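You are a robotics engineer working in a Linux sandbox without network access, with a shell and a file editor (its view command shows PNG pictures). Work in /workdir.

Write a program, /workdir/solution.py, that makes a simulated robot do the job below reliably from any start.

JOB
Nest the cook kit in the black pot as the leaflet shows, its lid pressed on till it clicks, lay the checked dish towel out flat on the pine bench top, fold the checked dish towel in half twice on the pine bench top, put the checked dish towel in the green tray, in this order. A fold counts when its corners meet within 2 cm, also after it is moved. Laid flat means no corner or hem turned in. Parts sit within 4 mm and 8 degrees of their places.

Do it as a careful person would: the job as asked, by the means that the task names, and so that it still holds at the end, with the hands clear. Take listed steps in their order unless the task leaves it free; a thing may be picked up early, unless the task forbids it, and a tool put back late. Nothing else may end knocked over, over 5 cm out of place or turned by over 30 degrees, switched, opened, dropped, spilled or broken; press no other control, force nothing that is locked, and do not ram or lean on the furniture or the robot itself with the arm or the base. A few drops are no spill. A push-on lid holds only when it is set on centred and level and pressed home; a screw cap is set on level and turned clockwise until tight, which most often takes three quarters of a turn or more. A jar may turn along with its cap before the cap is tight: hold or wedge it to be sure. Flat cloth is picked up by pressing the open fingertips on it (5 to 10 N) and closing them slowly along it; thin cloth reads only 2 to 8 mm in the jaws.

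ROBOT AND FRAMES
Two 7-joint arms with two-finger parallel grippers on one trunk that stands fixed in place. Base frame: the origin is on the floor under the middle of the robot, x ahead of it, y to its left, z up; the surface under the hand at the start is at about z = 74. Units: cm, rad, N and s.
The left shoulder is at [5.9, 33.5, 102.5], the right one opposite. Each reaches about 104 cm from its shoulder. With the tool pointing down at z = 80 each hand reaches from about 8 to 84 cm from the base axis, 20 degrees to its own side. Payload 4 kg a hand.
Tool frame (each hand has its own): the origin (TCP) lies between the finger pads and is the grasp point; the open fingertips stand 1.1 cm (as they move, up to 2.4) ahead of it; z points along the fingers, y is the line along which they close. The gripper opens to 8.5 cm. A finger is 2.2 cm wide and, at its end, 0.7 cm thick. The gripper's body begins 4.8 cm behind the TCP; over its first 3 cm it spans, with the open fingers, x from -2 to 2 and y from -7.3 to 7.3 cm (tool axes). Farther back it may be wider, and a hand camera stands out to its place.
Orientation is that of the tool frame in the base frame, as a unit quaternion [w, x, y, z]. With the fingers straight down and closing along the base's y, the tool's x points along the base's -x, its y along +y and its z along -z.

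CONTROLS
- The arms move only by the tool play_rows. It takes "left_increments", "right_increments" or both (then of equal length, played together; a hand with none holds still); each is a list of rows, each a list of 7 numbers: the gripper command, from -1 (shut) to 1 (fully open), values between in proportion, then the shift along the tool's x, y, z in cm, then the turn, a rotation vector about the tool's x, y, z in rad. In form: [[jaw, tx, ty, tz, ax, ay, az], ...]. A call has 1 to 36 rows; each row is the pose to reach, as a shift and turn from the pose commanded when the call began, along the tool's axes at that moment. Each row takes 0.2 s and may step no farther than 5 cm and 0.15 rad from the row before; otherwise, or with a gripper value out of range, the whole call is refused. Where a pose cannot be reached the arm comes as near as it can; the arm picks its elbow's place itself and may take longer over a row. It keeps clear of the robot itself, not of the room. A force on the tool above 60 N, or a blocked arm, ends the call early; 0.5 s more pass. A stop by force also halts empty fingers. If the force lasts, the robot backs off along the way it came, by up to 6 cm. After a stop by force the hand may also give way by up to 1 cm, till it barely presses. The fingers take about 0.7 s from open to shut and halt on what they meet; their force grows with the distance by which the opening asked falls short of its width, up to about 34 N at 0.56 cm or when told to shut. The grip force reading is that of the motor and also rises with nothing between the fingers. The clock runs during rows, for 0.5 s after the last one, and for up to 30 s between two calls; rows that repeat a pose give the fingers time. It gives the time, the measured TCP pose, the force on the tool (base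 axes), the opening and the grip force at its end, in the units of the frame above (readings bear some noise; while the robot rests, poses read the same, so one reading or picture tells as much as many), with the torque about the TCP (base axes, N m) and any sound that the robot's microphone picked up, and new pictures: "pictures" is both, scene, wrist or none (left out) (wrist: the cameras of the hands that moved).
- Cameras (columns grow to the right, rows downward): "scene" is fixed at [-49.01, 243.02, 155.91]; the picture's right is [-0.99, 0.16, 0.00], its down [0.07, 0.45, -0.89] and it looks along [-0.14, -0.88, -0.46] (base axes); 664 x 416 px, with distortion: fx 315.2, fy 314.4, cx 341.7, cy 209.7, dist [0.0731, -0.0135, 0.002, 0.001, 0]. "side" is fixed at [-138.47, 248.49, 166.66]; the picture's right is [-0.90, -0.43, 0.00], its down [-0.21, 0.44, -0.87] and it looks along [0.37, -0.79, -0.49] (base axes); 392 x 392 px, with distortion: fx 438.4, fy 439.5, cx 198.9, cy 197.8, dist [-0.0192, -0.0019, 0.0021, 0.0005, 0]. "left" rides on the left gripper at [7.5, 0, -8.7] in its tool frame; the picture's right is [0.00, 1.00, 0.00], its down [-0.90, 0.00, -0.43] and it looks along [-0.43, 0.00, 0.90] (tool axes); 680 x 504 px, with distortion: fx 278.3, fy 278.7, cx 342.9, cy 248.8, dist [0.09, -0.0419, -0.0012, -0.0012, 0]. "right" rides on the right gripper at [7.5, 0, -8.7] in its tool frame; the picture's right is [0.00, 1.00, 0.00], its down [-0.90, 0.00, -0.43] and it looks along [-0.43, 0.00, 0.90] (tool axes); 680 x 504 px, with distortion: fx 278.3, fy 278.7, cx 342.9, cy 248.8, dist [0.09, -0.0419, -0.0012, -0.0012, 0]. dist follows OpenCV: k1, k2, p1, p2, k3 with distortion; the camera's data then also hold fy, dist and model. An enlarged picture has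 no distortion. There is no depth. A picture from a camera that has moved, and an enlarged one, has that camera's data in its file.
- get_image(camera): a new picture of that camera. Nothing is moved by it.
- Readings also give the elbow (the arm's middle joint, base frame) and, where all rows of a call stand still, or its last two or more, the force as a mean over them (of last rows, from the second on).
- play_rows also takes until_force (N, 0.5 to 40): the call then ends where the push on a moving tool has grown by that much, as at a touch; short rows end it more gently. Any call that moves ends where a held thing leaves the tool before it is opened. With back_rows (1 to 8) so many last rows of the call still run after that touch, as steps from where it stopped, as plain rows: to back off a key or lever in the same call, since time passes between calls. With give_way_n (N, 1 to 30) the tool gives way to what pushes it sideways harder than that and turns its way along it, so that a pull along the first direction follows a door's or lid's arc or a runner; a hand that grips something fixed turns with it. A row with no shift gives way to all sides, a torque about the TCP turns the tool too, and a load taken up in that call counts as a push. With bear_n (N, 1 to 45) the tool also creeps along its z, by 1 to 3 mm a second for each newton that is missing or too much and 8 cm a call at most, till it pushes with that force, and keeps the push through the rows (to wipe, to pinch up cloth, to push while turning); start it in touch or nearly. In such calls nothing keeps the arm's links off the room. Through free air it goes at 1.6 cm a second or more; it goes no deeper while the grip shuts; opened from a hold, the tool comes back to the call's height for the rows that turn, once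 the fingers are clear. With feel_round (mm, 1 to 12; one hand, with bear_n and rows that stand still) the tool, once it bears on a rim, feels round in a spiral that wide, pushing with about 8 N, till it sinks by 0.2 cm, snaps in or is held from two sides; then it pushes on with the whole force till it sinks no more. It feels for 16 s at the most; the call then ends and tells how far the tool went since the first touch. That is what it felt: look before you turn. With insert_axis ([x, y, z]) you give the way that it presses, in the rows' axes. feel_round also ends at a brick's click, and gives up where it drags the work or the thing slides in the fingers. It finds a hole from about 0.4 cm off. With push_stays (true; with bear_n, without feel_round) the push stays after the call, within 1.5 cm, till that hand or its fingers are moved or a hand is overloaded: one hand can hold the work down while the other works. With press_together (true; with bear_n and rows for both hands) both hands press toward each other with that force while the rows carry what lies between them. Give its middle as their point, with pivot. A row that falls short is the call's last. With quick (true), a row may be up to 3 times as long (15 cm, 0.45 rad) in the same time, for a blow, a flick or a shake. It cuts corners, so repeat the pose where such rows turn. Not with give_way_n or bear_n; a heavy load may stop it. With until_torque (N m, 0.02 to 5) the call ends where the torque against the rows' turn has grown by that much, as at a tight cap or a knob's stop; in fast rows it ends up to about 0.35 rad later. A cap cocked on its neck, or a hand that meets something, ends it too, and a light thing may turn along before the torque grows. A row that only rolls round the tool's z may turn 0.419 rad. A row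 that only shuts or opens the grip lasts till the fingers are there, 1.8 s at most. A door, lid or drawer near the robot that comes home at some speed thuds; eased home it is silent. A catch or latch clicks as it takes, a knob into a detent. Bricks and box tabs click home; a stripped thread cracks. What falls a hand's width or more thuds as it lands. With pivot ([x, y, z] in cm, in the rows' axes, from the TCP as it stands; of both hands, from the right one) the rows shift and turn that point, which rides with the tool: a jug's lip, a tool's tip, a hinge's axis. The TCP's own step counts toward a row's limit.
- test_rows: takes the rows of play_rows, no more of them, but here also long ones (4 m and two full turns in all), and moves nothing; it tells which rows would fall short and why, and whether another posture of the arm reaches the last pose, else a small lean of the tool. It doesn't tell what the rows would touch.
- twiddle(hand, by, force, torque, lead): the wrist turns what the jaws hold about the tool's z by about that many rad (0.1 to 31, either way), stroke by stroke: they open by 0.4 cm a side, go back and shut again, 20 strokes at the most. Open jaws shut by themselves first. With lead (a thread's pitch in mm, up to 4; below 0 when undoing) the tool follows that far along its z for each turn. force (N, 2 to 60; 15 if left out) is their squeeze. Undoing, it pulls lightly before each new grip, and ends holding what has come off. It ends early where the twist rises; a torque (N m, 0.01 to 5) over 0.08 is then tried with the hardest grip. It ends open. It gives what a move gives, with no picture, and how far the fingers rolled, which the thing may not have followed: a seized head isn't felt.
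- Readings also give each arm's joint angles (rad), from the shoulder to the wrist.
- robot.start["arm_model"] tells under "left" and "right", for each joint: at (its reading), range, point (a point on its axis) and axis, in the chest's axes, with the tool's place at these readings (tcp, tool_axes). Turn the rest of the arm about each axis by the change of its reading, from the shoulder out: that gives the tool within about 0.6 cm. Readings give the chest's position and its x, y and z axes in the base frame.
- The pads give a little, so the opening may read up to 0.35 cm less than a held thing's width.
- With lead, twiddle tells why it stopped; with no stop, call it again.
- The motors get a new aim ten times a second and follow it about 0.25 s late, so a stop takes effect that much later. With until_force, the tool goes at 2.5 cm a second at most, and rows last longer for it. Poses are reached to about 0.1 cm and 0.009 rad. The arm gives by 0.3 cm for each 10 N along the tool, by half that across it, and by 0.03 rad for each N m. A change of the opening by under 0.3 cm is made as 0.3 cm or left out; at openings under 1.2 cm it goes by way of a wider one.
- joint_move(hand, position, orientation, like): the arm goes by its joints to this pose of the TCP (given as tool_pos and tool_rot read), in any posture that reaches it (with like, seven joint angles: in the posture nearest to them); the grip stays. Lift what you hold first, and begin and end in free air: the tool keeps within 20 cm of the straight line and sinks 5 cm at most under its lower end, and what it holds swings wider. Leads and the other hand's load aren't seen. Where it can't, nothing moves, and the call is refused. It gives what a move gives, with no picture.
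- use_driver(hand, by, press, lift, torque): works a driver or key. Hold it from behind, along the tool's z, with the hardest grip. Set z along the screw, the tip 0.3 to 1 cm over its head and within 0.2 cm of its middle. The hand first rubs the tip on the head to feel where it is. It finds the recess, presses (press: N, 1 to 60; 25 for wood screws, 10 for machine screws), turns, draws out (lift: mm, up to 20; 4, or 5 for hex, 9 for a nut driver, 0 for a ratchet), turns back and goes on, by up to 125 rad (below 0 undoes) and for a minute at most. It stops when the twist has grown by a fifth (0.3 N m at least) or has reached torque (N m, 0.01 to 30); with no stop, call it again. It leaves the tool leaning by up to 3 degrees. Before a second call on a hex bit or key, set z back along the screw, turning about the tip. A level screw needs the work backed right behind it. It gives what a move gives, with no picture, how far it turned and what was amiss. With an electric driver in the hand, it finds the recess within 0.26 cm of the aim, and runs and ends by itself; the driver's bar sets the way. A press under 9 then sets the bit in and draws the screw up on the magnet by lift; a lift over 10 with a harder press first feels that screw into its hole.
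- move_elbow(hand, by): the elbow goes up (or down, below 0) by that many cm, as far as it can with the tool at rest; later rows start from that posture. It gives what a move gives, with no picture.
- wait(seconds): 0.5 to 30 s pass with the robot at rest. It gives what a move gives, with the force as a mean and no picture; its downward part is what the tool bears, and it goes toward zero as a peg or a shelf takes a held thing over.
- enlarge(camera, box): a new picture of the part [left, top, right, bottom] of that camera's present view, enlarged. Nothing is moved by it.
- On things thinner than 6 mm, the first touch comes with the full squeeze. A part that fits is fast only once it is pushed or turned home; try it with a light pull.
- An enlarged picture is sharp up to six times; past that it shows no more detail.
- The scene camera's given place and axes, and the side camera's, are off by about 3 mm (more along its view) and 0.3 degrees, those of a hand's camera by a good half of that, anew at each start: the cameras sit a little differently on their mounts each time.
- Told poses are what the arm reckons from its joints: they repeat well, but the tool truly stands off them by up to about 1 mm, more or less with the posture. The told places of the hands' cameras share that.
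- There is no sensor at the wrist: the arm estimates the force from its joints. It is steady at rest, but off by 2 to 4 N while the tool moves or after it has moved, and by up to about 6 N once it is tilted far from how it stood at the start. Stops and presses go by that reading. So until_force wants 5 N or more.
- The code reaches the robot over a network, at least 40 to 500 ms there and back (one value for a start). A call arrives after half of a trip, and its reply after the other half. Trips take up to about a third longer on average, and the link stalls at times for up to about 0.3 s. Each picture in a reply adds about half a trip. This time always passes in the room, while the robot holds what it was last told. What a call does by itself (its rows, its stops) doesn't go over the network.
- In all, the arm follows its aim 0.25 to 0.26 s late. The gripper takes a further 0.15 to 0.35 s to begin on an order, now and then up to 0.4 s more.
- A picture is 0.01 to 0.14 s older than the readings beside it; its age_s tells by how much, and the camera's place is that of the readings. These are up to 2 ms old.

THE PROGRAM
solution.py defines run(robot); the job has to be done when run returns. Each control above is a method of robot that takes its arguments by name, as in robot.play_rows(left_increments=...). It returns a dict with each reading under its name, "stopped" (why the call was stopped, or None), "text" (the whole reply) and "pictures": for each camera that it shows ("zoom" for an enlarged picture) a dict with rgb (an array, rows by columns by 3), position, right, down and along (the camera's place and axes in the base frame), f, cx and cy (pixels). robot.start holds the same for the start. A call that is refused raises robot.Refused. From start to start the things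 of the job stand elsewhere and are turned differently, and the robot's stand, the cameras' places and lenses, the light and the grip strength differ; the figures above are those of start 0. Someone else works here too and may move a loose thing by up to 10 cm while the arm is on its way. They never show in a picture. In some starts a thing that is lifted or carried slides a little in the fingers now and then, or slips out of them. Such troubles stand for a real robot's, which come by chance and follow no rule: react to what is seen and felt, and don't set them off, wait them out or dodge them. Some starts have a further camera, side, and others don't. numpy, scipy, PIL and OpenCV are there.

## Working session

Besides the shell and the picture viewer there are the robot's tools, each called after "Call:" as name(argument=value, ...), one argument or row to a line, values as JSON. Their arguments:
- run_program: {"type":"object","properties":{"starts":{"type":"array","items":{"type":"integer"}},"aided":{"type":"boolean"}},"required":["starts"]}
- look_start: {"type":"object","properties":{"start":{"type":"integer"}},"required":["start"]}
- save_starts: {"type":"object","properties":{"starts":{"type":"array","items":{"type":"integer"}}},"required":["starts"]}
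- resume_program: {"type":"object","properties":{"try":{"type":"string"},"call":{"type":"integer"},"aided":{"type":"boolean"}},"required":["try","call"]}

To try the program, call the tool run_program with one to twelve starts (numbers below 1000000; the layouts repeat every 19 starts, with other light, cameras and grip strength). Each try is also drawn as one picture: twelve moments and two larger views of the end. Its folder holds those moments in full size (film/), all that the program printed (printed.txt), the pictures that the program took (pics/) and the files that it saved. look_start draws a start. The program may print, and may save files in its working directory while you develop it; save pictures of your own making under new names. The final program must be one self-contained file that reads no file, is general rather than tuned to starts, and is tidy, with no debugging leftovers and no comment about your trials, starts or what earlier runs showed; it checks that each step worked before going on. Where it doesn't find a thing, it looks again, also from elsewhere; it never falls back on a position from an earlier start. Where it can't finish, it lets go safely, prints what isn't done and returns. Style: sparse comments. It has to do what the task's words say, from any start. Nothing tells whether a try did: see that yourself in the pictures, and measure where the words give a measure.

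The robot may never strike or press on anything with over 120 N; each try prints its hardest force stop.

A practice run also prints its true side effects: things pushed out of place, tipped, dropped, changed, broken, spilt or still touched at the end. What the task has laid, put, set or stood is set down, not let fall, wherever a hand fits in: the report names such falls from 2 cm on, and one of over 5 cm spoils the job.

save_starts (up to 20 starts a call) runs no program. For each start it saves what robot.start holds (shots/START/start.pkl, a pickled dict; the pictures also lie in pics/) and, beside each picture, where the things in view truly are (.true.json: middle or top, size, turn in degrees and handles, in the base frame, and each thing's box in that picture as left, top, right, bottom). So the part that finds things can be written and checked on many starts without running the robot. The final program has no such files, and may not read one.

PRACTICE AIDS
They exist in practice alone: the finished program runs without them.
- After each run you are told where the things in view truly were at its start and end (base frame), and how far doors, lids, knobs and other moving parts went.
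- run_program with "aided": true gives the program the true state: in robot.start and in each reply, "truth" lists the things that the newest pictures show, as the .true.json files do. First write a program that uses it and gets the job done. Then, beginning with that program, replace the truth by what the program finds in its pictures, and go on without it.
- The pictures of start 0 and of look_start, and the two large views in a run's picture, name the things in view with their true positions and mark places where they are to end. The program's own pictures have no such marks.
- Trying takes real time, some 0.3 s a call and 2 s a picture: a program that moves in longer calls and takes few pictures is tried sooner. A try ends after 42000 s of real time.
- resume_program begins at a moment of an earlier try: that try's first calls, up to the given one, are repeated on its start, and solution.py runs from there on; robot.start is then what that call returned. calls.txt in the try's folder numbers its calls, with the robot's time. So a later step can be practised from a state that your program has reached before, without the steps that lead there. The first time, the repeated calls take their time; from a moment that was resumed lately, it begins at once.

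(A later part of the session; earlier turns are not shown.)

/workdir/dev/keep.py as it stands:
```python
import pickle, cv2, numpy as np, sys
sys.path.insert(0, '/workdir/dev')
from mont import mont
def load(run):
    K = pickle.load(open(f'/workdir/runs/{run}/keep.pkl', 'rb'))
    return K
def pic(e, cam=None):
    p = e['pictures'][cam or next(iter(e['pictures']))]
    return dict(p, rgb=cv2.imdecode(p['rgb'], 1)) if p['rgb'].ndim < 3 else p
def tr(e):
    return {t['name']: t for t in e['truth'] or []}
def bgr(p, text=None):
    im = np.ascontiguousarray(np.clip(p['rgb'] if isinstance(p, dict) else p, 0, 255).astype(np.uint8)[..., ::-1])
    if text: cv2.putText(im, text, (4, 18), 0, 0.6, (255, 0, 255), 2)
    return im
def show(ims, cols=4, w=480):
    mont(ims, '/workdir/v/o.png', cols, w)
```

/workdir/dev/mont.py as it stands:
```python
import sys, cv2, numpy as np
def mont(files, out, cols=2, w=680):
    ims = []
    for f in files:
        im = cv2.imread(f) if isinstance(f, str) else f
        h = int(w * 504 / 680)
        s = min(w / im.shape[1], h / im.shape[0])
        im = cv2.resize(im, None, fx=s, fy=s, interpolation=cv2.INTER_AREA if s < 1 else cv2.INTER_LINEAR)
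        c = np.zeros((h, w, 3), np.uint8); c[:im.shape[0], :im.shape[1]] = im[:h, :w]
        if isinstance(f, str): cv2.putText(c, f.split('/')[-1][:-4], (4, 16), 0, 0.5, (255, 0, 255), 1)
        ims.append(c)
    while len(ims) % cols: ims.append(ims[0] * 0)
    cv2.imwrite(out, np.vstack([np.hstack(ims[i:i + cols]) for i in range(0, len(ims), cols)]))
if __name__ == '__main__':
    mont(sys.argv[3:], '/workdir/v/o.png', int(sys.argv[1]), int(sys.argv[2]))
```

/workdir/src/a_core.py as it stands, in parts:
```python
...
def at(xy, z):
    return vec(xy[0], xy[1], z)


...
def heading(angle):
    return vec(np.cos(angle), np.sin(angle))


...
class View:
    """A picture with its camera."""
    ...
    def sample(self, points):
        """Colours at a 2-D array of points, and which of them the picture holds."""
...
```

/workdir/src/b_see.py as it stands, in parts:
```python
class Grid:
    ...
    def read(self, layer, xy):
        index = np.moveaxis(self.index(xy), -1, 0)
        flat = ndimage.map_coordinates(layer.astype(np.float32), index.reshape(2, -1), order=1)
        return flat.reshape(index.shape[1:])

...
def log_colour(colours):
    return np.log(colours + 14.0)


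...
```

View /workdir/v/o.png

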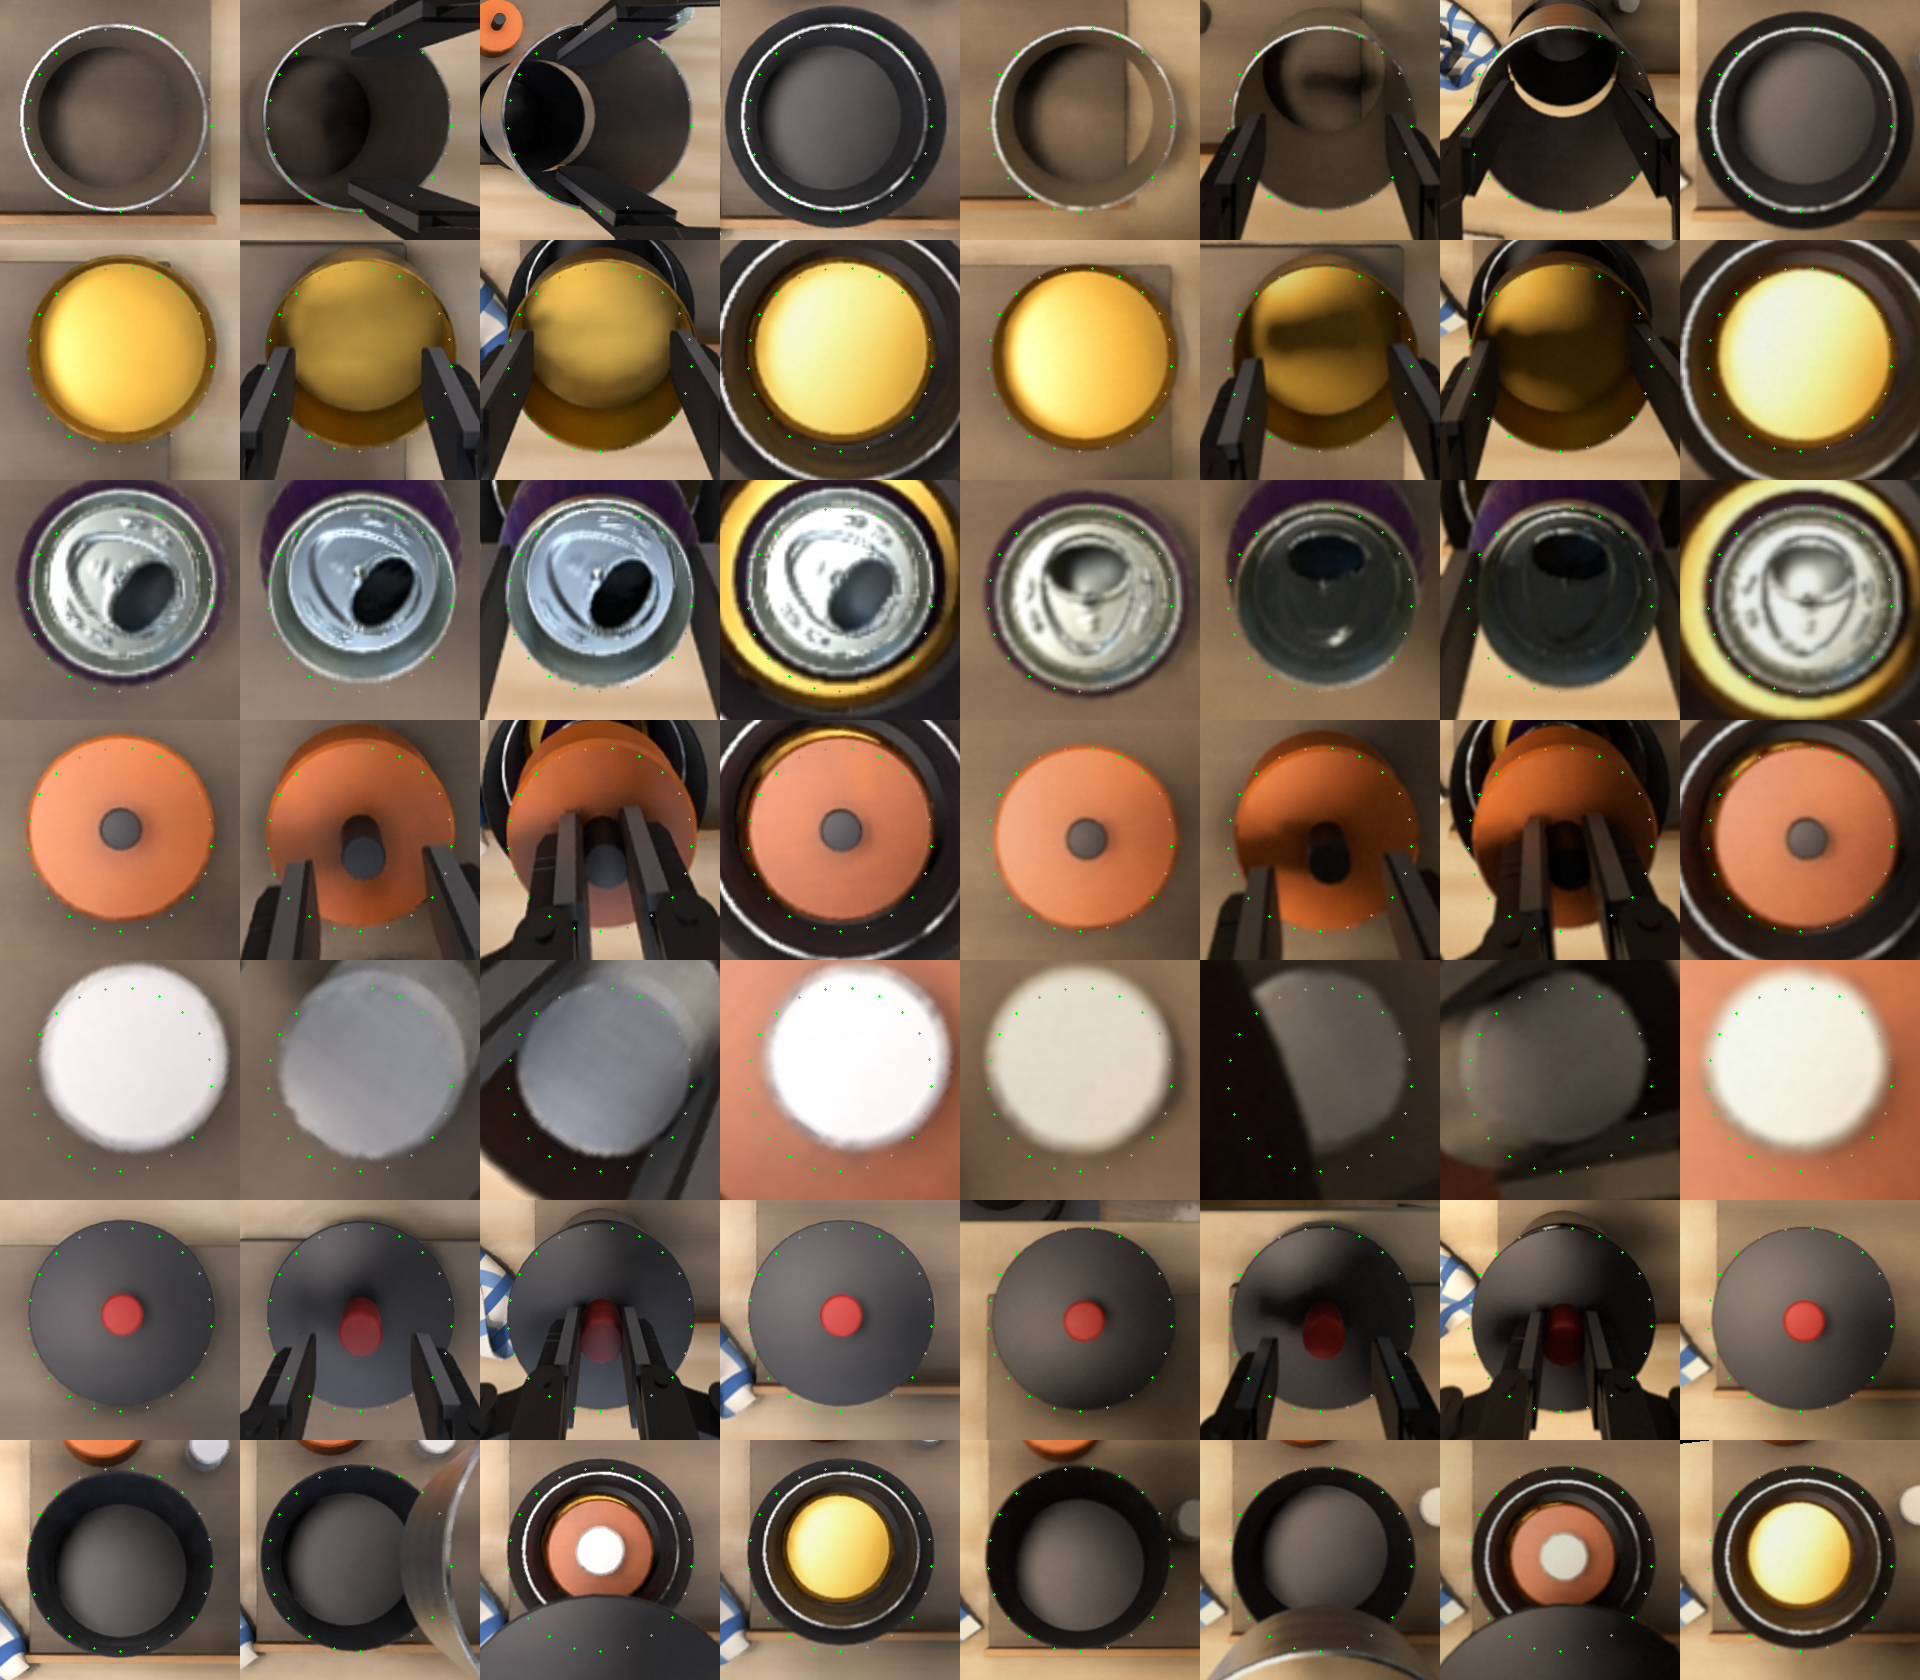

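```bash
cd /workdir && cat >> src/b_see.py <<'EOF'


def fit_circle(view, centre, z, radius, reach=0.5, spread=0.0):
    """Centre, radius and support (0 to 1) of the level circle that best fits the edges."""
    angles = np.linspace(0, 2 * np.pi, 120, endpoint=False)
    spokes = heading(angles).T
    cell = 0.02
    for span in (reach, 0.12):
        radii = radius + np.arange(-1, 1, cell / (1.5 * span + spread + 0.4)) * (1.5 * span + spread + 0.4)
        ring = centre + spokes[:, None] * radii[None, :, None]
        colours, seen = view.sample(np.dstack([ring, np.full(ring.shape[:2], z)]))
        slope = ndimage.gaussian_filter(log_colour(colours), (0.7, 0.05 / cell, 0), order=(0, 1, 0),
                                        mode=('wrap', 'nearest', 'nearest')) / cell
        strength = np.sqrt((slope ** 2).mean(-1)) * seen
        strength /= strength + 1.2
        steps = np.linspace(-span, span, 25)
        shifts = np.stack(np.meshgrid(steps, steps), -1).reshape(-1, 2)
        best = (-1.0, None, None)
        for size in radius + np.arange(-spread, spread + 1e-6, 0.01):
            where = (size + shifts @ spokes.T - radii[0]) / cell
            values = ndimage.map_coordinates(strength, [np.broadcast_to(np.arange(120), where.shape), where], order=1)
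            scores = values.mean(1)
            if scores.max() > best[0]:
                best = (scores.max(), centre + shifts[scores.argmax()], size)
        support, centre, size = best
    return centre, size, support
EOF
cat > /tmp/a.py <<'EOF'
import sys; sys.path.insert(0,'/workdir/dev')
from keep import *
exec(open('/workdir/src/a_core.py').read()+open('/workdir/src/b_see.py').read())
P={'windscreen ring':(4.66,5.6,5.6),'brass dish':(3.85,2.0,2.0),'purple can stove':(2.42,4.5,4.5),'orange flame cover':(3.25,2.0,3.6),'white fuel measure':(1.4,1.55,1.6),'billy lid':(5.2,0.9,2.8),'black billy pot':(5.0,7.8,7.8)}
def M(e):
    w,x,y,z=e['last']['left_tool_rot']; return Rotation.from_quat([x,y,z,w]).as_matrix()
for s in (1,5,13,18):
    K=load(f'021_start{s}')
    es=[e for e in K if e['tag']=='pot']; c=np.array(tr(es[0])['black billy pot']['centre'][:2])
    F=[fit_circle(View(pic(e)),c,82.7,5.0,0.7,0.15) for e in es]
    mid=(F[0][0]+F[1][0])/2; size=(F[0][1]+F[1][1])/2
    mount=M(es[0]).T@at(mid-F[0][0],20*(5.0/size-1))
    print(s,'pot',np.round(mid-c,2),round(size,3),np.round(mount,2))
    for n,(R,H,Ht) in P.items():
        out=[]
        for tag in (['top '+n,'near '+n,'gripped '+n,'held '+n,'placed '+n] if 'pot' not in n else ['potview windscreen ring','potview brass dish','potview purple can stove','potview billy lid','placed brass dish']):
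            e=[e for e in K if e['tag']==tag][0]; v=View(pic(e),M(e)@mount); T=tr(e)
            if n not in T: continue
            c=np.array(T[n]['centre']); z=c[2]-Ht/2+H
            f=fit_circle(v,c[:2],z,R); f2=fit_circle(v,f[0],z,R,0.15,0.2)
            d=M(e).T@at(f[0]-c[:2],0)
            out.append(f"({d[0]:+.2f} {d[1]:+.2f} q{f[2]:.2f} r{f2[1]-R:+.2f})")
        print('  ',n[-5:],*out)
EOF
python3 /tmp/a.py
```

```text
1 pot [-0.1   0.03] 5.04 [-0.35 -0.02  0.16]
    ring (-0.03 +0.10 q0.78 r-0.20) (-0.06 +0.13 q0.63 r-0.14) (-0.09 +0.11 q0.64 r-0.09) (-0.12 +0.13 q0.62 r-0.12) (-0.06 +0.13 q0.88 r+0.00)
    dish (+0.15 +0.09 q0.68 r-0.02) (+0.09 +0.02 q0.62 r-0.01) (+0.10 +0.06 q0.62 r+0.00) (+0.05 +0.06 q0.64 r+0.05) (+0.09 +0.06 q0.67 r-0.20)
   stove (+0.08 +0.04 q0.84 r-0.03) (+0.04 +0.04 q0.73 r-0.03) (+0.01 +0.06 q0.75 r-0.08) (+0.02 -0.02 q0.77 r-0.05) (+0.12 +0.00 q0.89 r-0.02)
   cover (+0.14 +0.10 q0.62 r-0.10) (+0.04 +0.05 q0.53 r+0.03) (-0.01 +0.08 q0.53 r+0.04) (+0.03 +0.09 q0.53 r+0.07) (-0.05 +0.04 q0.78 r-0.08)
   asure (+0.05 -0.04 q0.78 r+0.02) (+0.02 -0.00 q0.66 r+0.00) (+0.01 +0.07 q0.56 r-0.12) (+0.03 -0.16 q0.59 r-0.11) (+0.12 +0.02 q0.68 r-0.04)
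   y lid (+0.06 +0.07 q0.58 r+0.02) (+0.06 +0.01 q0.52 r+0.04) (+0.05 +0.02 q0.52 r+0.04) (-0.00 +0.04 q0.60 r+0.03) (+0.06 +0.05 q0.66 r+0.02)
   y pot (+0.00 +0.10 q0.68 r+0.00) (+0.13 +0.04 q0.70 r+0.02) (+0.10 +0.04 q0.77 r+0.02) (+0.11 +0.02 q0.60 r+0.02) (+0.10 +0.03 q0.78 r+0.02)
5 pot [ 0.   -0.02] 4.94 [-0.06  0.07 -0.24]
    ring (+0.00 -0.02 q0.78 r-0.20) (-0.03 +0.01 q0.62 r-0.18) (-0.03 +0.01 q0.62 r-0.13) (-0.32 -0.01 q0.54 r-0.15) (-0.05 +0.12 q0.55 r-0.17)
    dish (-0.04 +0.03 q0.69 r+0.02) (-0.03 +0.05 q0.63 r-0.02) (-0.02 +0.01 q0.58 r-0.06) (-0.08 +0.00 q0.68 r+0.02) (+0.03 -0.03 q0.72 r-0.18)
   stove (-0.08 +0.00 q0.85 r-0.04) (-0.08 +0.02 q0.73 r-0.04) (-0.10 -0.00 q0.76 r-0.03) (-0.04 +0.06 q0.71 r-0.06) (-0.04 -0.04 q0.89 r-0.02)
   cover (-0.04 +0.09 q0.61 r-0.10) (-0.04 -0.00 q0.54 r+0.04) (-0.04 +0.04 q0.57 r+0.02) (-0.08 -0.03 q0.59 r+0.06) (+0.01 -0.08 q0.78 r-0.08)
   asure (-0.05 -0.04 q0.79 r+0.02) (-0.10 -0.01 q0.69 r+0.02) (-0.08 -0.05 q0.59 r-0.12) (-0.09 +0.01 q0.61 r-0.10) (-0.02 -0.04 q0.67 r-0.07)
   y lid (-0.04 -0.02 q0.55 r+0.03) (-0.13 +0.06 q0.51 r+0.03) (-0.14 +0.02 q0.51 r+0.05) (-0.06 -0.06 q0.66 r+0.00) (+0.01 -0.05 q0.71 r+0.01)
   y pot (+0.01 +0.01 q0.66 r+0.00) (+0.12 +0.15 q0.39 r+0.18) (-0.01 -0.06 q0.80 r+0.00) (-0.00 -0.04 q0.62 r+0.01) (-0.01 -0.04 q0.80 r+0.00)
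13 pot [-0.05  0.08] 4.87 [ 0.07  0.01 -0.53]
    ring (-0.17 +0.00 q0.76 r-0.19) (-0.20 -0.01 q0.61 r-0.14) (-0.31 -0.02 q0.68 r-0.05) (-0.38 -0.06 q0.67 r-0.06) (-0.17 +0.04 q0.86 r+0.02)
    dish (+0.05 +0.04 q0.73 r-0.08) (+0.00 +0.00 q0.64 r-0.04) (-0.05 +0.03 q0.61 r-0.04) (-0.03 +0.09 q0.65 r-0.02) (-0.04 +0.07 q0.73 r-0.20)
   stove (-0.04 +0.06 q0.84 r-0.02) (-0.10 +0.04 q0.74 r-0.08) (-0.14 +0.00 q0.76 r-0.02) (-0.19 -0.01 q0.74 r-0.05) (-0.04 +0.04 q0.89 r+0.00)
   cover (-0.04 -0.02 q0.60 r-0.08) (-0.16 -0.06 q0.56 r-0.07) (-0.14 -0.01 q0.53 r+0.04) (-0.09 +0.03 q0.53 r+0.04) (-0.22 +0.06 q0.78 r-0.06)
   asure (+0.01 +0.02 q0.78 r+0.02) (-0.06 +0.02 q0.68 r+0.02) (-0.10 +0.14 q0.64 r-0.10) (-0.18 +0.11 q0.63 r-0.08) (+0.03 +0.11 q0.74 r-0.03)
   y lid (+0.00 +0.00 q0.56 r+0.03) (-0.19 +0.04 q0.45 r+0.03) (-0.20 -0.02 q0.45 r+0.05) (-0.05 +0.02 q0.51 r+0.06) (-0.04 +0.04 q0.60 r+0.02)
   y pot (-0.12 +0.00 q0.62 r+0.02) (+0.06 +0.05 q0.68 r-0.01) (+0.02 +0.03 q0.74 r+0.00) (+0.01 +0.06 q0.59 r+0.00) (+0.03 +0.07 q0.73 r+0.01)
18 pot [-0.12  0.06] 4.945 [-0.   -0.18 -0.22]
    ring (+0.05 +0.01 q0.65 r-0.20) (-0.04 -0.04 q0.58 r-0.08) (-0.21 +0.10 q0.65 r+0.05) (-0.19 +0.14 q0.70 r+0.04) (+0.00 +0.02 q0.82 r+0.07)
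    dish (+0.06 +0.05 q0.73 r+0.02) (-0.05 +0.06 q0.66 r+0.00) (-0.06 -0.01 q0.65 r+0.04) (-0.06 +0.00 q0.65 r+0.05) (+0.04 +0.15 q0.61 r-0.20)
   stove (+0.06 +0.04 q0.83 r+0.00) (+0.08 -0.00 q0.69 r-0.14) (+0.06 +0.03 q0.75 r-0.02) (+0.00 +0.02 q0.76 r-0.01) (+0.02 +0.03 q0.84 r+0.01)
   cover (+0.09 +0.14 q0.57 r-0.08) (-0.00 +0.04 q0.53 r+0.07) (-0.07 -0.03 q0.55 r+0.07) (-0.02 -0.06 q0.58 r+0.06) (+0.02 +0.04 q0.75 r-0.04)
   asure (-0.11 +0.12 q0.72 r+0.02) (-0.21 +0.13 q0.52 r+0.04) (-0.50 +0.04 q0.25 r+0.18) (-0.23 +0.18 q0.64 r-0.08) (-0.12 +0.14 q0.64 r-0.03)
   y lid (+0.04 +0.00 q0.61 r+0.04) (-0.05 +0.02 q0.56 r+0.08) (-0.06 +0.02 q0.51 r+0.10) (-0.12 +0.04 q0.54 r+0.10) (+0.08 +0.00 q0.63 r+0.04)
   y pot (+0.04 +0.04 q0.70 r+0.02) (+0.08 +0.05 q0.72 r+0.02) (+0.09 +0.06 q0.78 r+0.02) (+0.11 +0.02 q0.61 r+0.02) (+0.10 +0.06 q0.80 r+0.02)
```

```bash
cd /workdir; ls; ls src dev; cat src/a_core.py
```

```text
all_truth.txt
dev
pics
runs
shots
solution.py
src
start0
v
dev:
base0.py
dbg.py
keep.py
mont.py
t.py
truth.py
xlib.py

src:
a_core.py
b_see.py
"""Nest the cook kit, then flatten the dish towel, fold it twice and lay it in the tray."""
from collections import namedtuple

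import cv2
import numpy as np
from scipy import ndimage, optimize
from scipy.spatial.transform import Rotation

BENCH = 74.0
HANDS = ('left', 'right')
SHOULDER = {'left': np.array([5.9, 33.5, 102.5]), 'right': np.array([5.9, -33.5, 102.5])}
YAW_MIDDLE = {'left': 2.5, 'right': -2.5}
WRIST_LENGTH = 31.0
WRIST_RANGE = (25.4, 72.6)
CAMERA_OUT, CAMERA_BACK = 7.5, 8.7
OPEN = 8.5
DOWN = np.diag([-1.0, 1.0, -1.0])


class Failed(Exception):
    """A step cannot be finished."""


# ---------------------------------------------------------------- geometry

def vec(*values):
    return np.array(values, float)


def at(xy, z):
    return vec(xy[0], xy[1], z)


def norm(v):
    return float(np.linalg.norm(v))


def unit(v):
    return np.asarray(v, float) / max(norm(v), 1e-9)


def heading(angle):
    return vec(np.cos(angle), np.sin(angle))


def angle_of(v):
    return float(np.arctan2(v[1], v[0]))


def across(v):
    return vec(-v[1], v[0])


def wrap(angle, near=0.0, period=2 * np.pi):
    return near + (angle - near + period / 2) % period - period / 2


def tip_ahead(gap):
    """How far the fingertips stand ahead of the TCP at this opening."""
    return np.sqrt(5.75 ** 2 - (gap / 2 - 0.57) ** 2) - 3.32


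class Pose(namedtuple('Pose', 'p yaw gap lean', defaults=[(0.0, 0.0)])):
    """TCP place, turn about the vertical, opening, and the way the fingers lean (rad).

    At yaw 0 the fingers close along y and the camera stands out toward -x.
    """

    @property
    def matrix(self):
        tilt = Rotation.from_rotvec([self.lean[1], -self.lean[0], 0.0])
        return (tilt * Rotation.from_euler('z', self.yaw)).as_matrix() @ DOWN

    def but(self, **changes):
        return self._replace(**changes)

    def shifted(self, x=0.0, y=0.0, z=0.0):
        return self.but(p=self.p + vec(x, y, z))

    def blend(self, other, t):
        return Pose(self.p + (other.p - self.p) * t, self.yaw + (other.yaw - self.yaw) * t, other.gap,
                    np.add(self.lean, np.subtract(other.lean, self.lean) * t))


def wrist_distance(hand, pose):
    return norm(pose.p - pose.matrix[:, 2] * WRIST_LENGTH - SHOULDER[hand])


def within_reach(hand, pose, limit=0.9):
    """The pose with the least further lean that the arm can reach."""
    outward = unit((pose.p - SHOULDER[hand])[:2])
    way = outward if wrist_distance(hand, pose) > WRIST_RANGE[1] else -outward
    for lean in np.arange(0.0, limit, 0.02):
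        leaned = pose.but(lean=np.add(pose.lean, way * lean))
        if WRIST_RANGE[0] <= wrist_distance(hand, leaned) <= WRIST_RANGE[1]:
            break
    return leaned


# ---------------------------------------------------------------- pictures

class View:
    """A picture with its camera."""

    def __init__(self, picture, correction=(0.0, 0.0, 0.0)):
        self.rgb = np.asarray(picture['rgb'], np.float32)
        self.origin = np.asarray(picture['position'], float) + correction
        self.axes = np.array([picture['right'], picture['down'], picture['along']], float)
        self.focal = vec(picture['f'], picture.get('fy', picture['f']))
        self.centre = vec(picture['cx'], picture['cy'])
        self.dist = np.asarray(picture.get('dist', np.zeros(5)), float)

    def project(self, points):
        local = (np.asarray(points, float) - self.origin) @ self.axes.T
        depth = np.maximum(local[..., 2], 1e-3)
        x, y = local[..., 0] / depth, local[..., 1] / depth
        r2 = x * x + y * y
        k1, k2, p1, p2, k3 = self.dist
        radial = 1 + r2 * (k1 + r2 * (k2 + r2 * k3))
        u = x * radial + 2 * p1 * x * y + p2 * (r2 + 2 * x * x)
        v = y * radial + p1 * (r2 + 2 * y * y) + 2 * p2 * x * y
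        pixels = np.stack([u, v], -1) * self.focal + self.centre
        pixels[r2 > 2.2] = -1e4
        return pixels

    def sample(self, points):
        """Colours at a 2-D array of points, and which of them the picture holds."""
        pixels = self.project(points).astype(np.float32)
        height, width = self.rgb.shape[:2]
        seen = (pixels >= 1).all(-1) & (pixels[..., 0] < width - 2) & (pixels[..., 1] < height - 2)
        colours = cv2.remap(self.rgb, pixels[..., 0], pixels[..., 1], cv2.INTER_LINEAR,
                            borderMode=cv2.BORDER_REPLICATE)
        return colours, seen


# ---------------------------------------------------------------- the arms

class Arms:
    def __init__(self, robot):
        self.robot = robot
        self.last = robot.start
        self.yaw = {hand: 0.0 for hand in HANDS}
        self.gap = {hand: OPEN for hand in HANDS}
        self.mount = {hand: np.zeros(3) for hand in HANDS}

    def matrix(self, hand):
        w, x, y, z = self.last[hand + '_tool_rot']
        return Rotation.from_quat([x, y, z, w]).as_matrix()

    def pose(self, hand):
        matrix = self.matrix(hand)
        lean = unit(matrix[:2, 2]) * np.arccos(np.clip(-matrix[2, 2], -1, 1))
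        upright = Rotation.from_rotvec([-lean[1], lean[0], 0.0]).as_matrix() @ matrix
        yaw = wrap(np.arctan2(-upright[0, 1], upright[1, 1]), self.yaw[hand])
        return Pose(vec(*self.last[hand + '_tool_pos']), yaw, self.gap[hand], lean)

    def width(self, hand):
        return self.last[hand + '_finger_gap']

    def squeeze(self, hand):
        return self.last[hand + '_grip_force']

    def rows(self, hand, poses):
        p, matrix = self.pose(hand).p, self.matrix(hand)
        return [[float(np.clip(2 * pose.gap / OPEN - 1, -1, 1)), *map(float, matrix.T @ (pose.p - p)),
                 *map(float, Rotation.from_matrix(matrix.T @ pose.matrix).as_rotvec())] for pose in poses]

    def play(self, paths, **options):
        """Run equally long lists of poses; returns why they were stopped, or None."""
        count = len(next(iter(paths.values())))
        for first in range(0, count, 22):
            part = {hand: path[first:first + 22] for hand, path in paths.items()}
            self.last = self.robot.play_rows(
                **{hand + '_increments': self.rows(hand, path) for hand, path in part.items()}, **options)
            for hand, path in part.items():
                self.yaw[hand], self.gap[hand] = path[-1].yaw, path[-1].gap
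            if self.last['stopped']:
                return self.last['stopped']
            if len(paths) == 2 and 'out of reach' in self.last['text']:
                return 'out of reach'
        return None

    def paths(self, legs, step):
        """Rows along straight legs, each a {hand: pose}."""
        here = {hand: self.pose(hand) for hand in legs[0]}
        paths = {hand: [] for hand in here}
        for leg in legs:
            count = 1
            for hand, goal in leg.items():
                turn = abs(goal.yaw - here[hand].yaw) + norm(np.subtract(goal.lean, here[hand].lean))
                count = max(count, int(np.ceil(max(norm(goal.p - here[hand].p) / step, turn / 0.13))))
            for hand, goal in leg.items():
                paths[hand] += [here[hand].blend(goal, (i + 1) / count) for i in range(count)]
                here[hand] = goal
        return paths

    def both(self, *legs, step=4.0, **options):
        return self.play(self.paths(legs, step), **options)

    def move(self, hand, *poses, step=4.0, **options):
        return self.both(*[{hand: pose} for pose in poses], step=step, **options)

    def jaws(self, hands, gaps, **options):
        rows = [[float(np.clip(2 * gap / OPEN - 1, -1, 1))] + [0.0] * 6 for gap in gaps]
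        self.last = self.robot.play_rows(**{hand + '_increments': rows for hand in hands}, **options)
        self.gap.update({hand: gaps[-1] for hand in hands})
        return self.last['stopped']

    def travel(self, hand, goal, height, **options):
        """Up to the height, across, and down to the goal."""
        here = self.pose(hand)
        poses = [within_reach(hand, goal.but(p=at(goal.p, max(height, goal.p[2]))))]
        if here.p[2] < height - 0.5:
            poses.insert(0, within_reach(hand, here.but(p=at(here.p, height))))
        if goal.p[2] < height - 0.01:
            poses.append(within_reach(hand, goal))
        return self.move(hand, *poses, **options)

    def settle(self, hand, goal):
        """Take out what a move left over."""
        if norm(goal.p - self.pose(hand).p) > 0.07:
            self.move(hand, goal)

    def pause(self, seconds):
        self.last = self.robot.wait(seconds=seconds)

    def look(self, hand, box=None):
        if box is None:
            picture = self.robot.get_image(camera=hand)['pictures'][hand]
        else:
            picture = self.robot.enlarge(camera=hand, box=[int(v) for v in box])['pictures']['zoom']
        return View(picture, self.matrix(hand) @ self.mount[hand])


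def camera_pose(hand, xy, height, yaw, gap=OPEN):
    """The pose that puts the hand's camera at this place, looking down."""
    pose = Pose(at(xy, height), yaw, gap)
    for _ in range(3):
        pose = pose.but(p=at(xy, height) - pose.matrix @ vec(CAMERA_OUT, 0.0, -CAMERA_BACK))
        pose = within_reach(hand, pose.but(lean=(0.0, 0.0)))
    return pose
```

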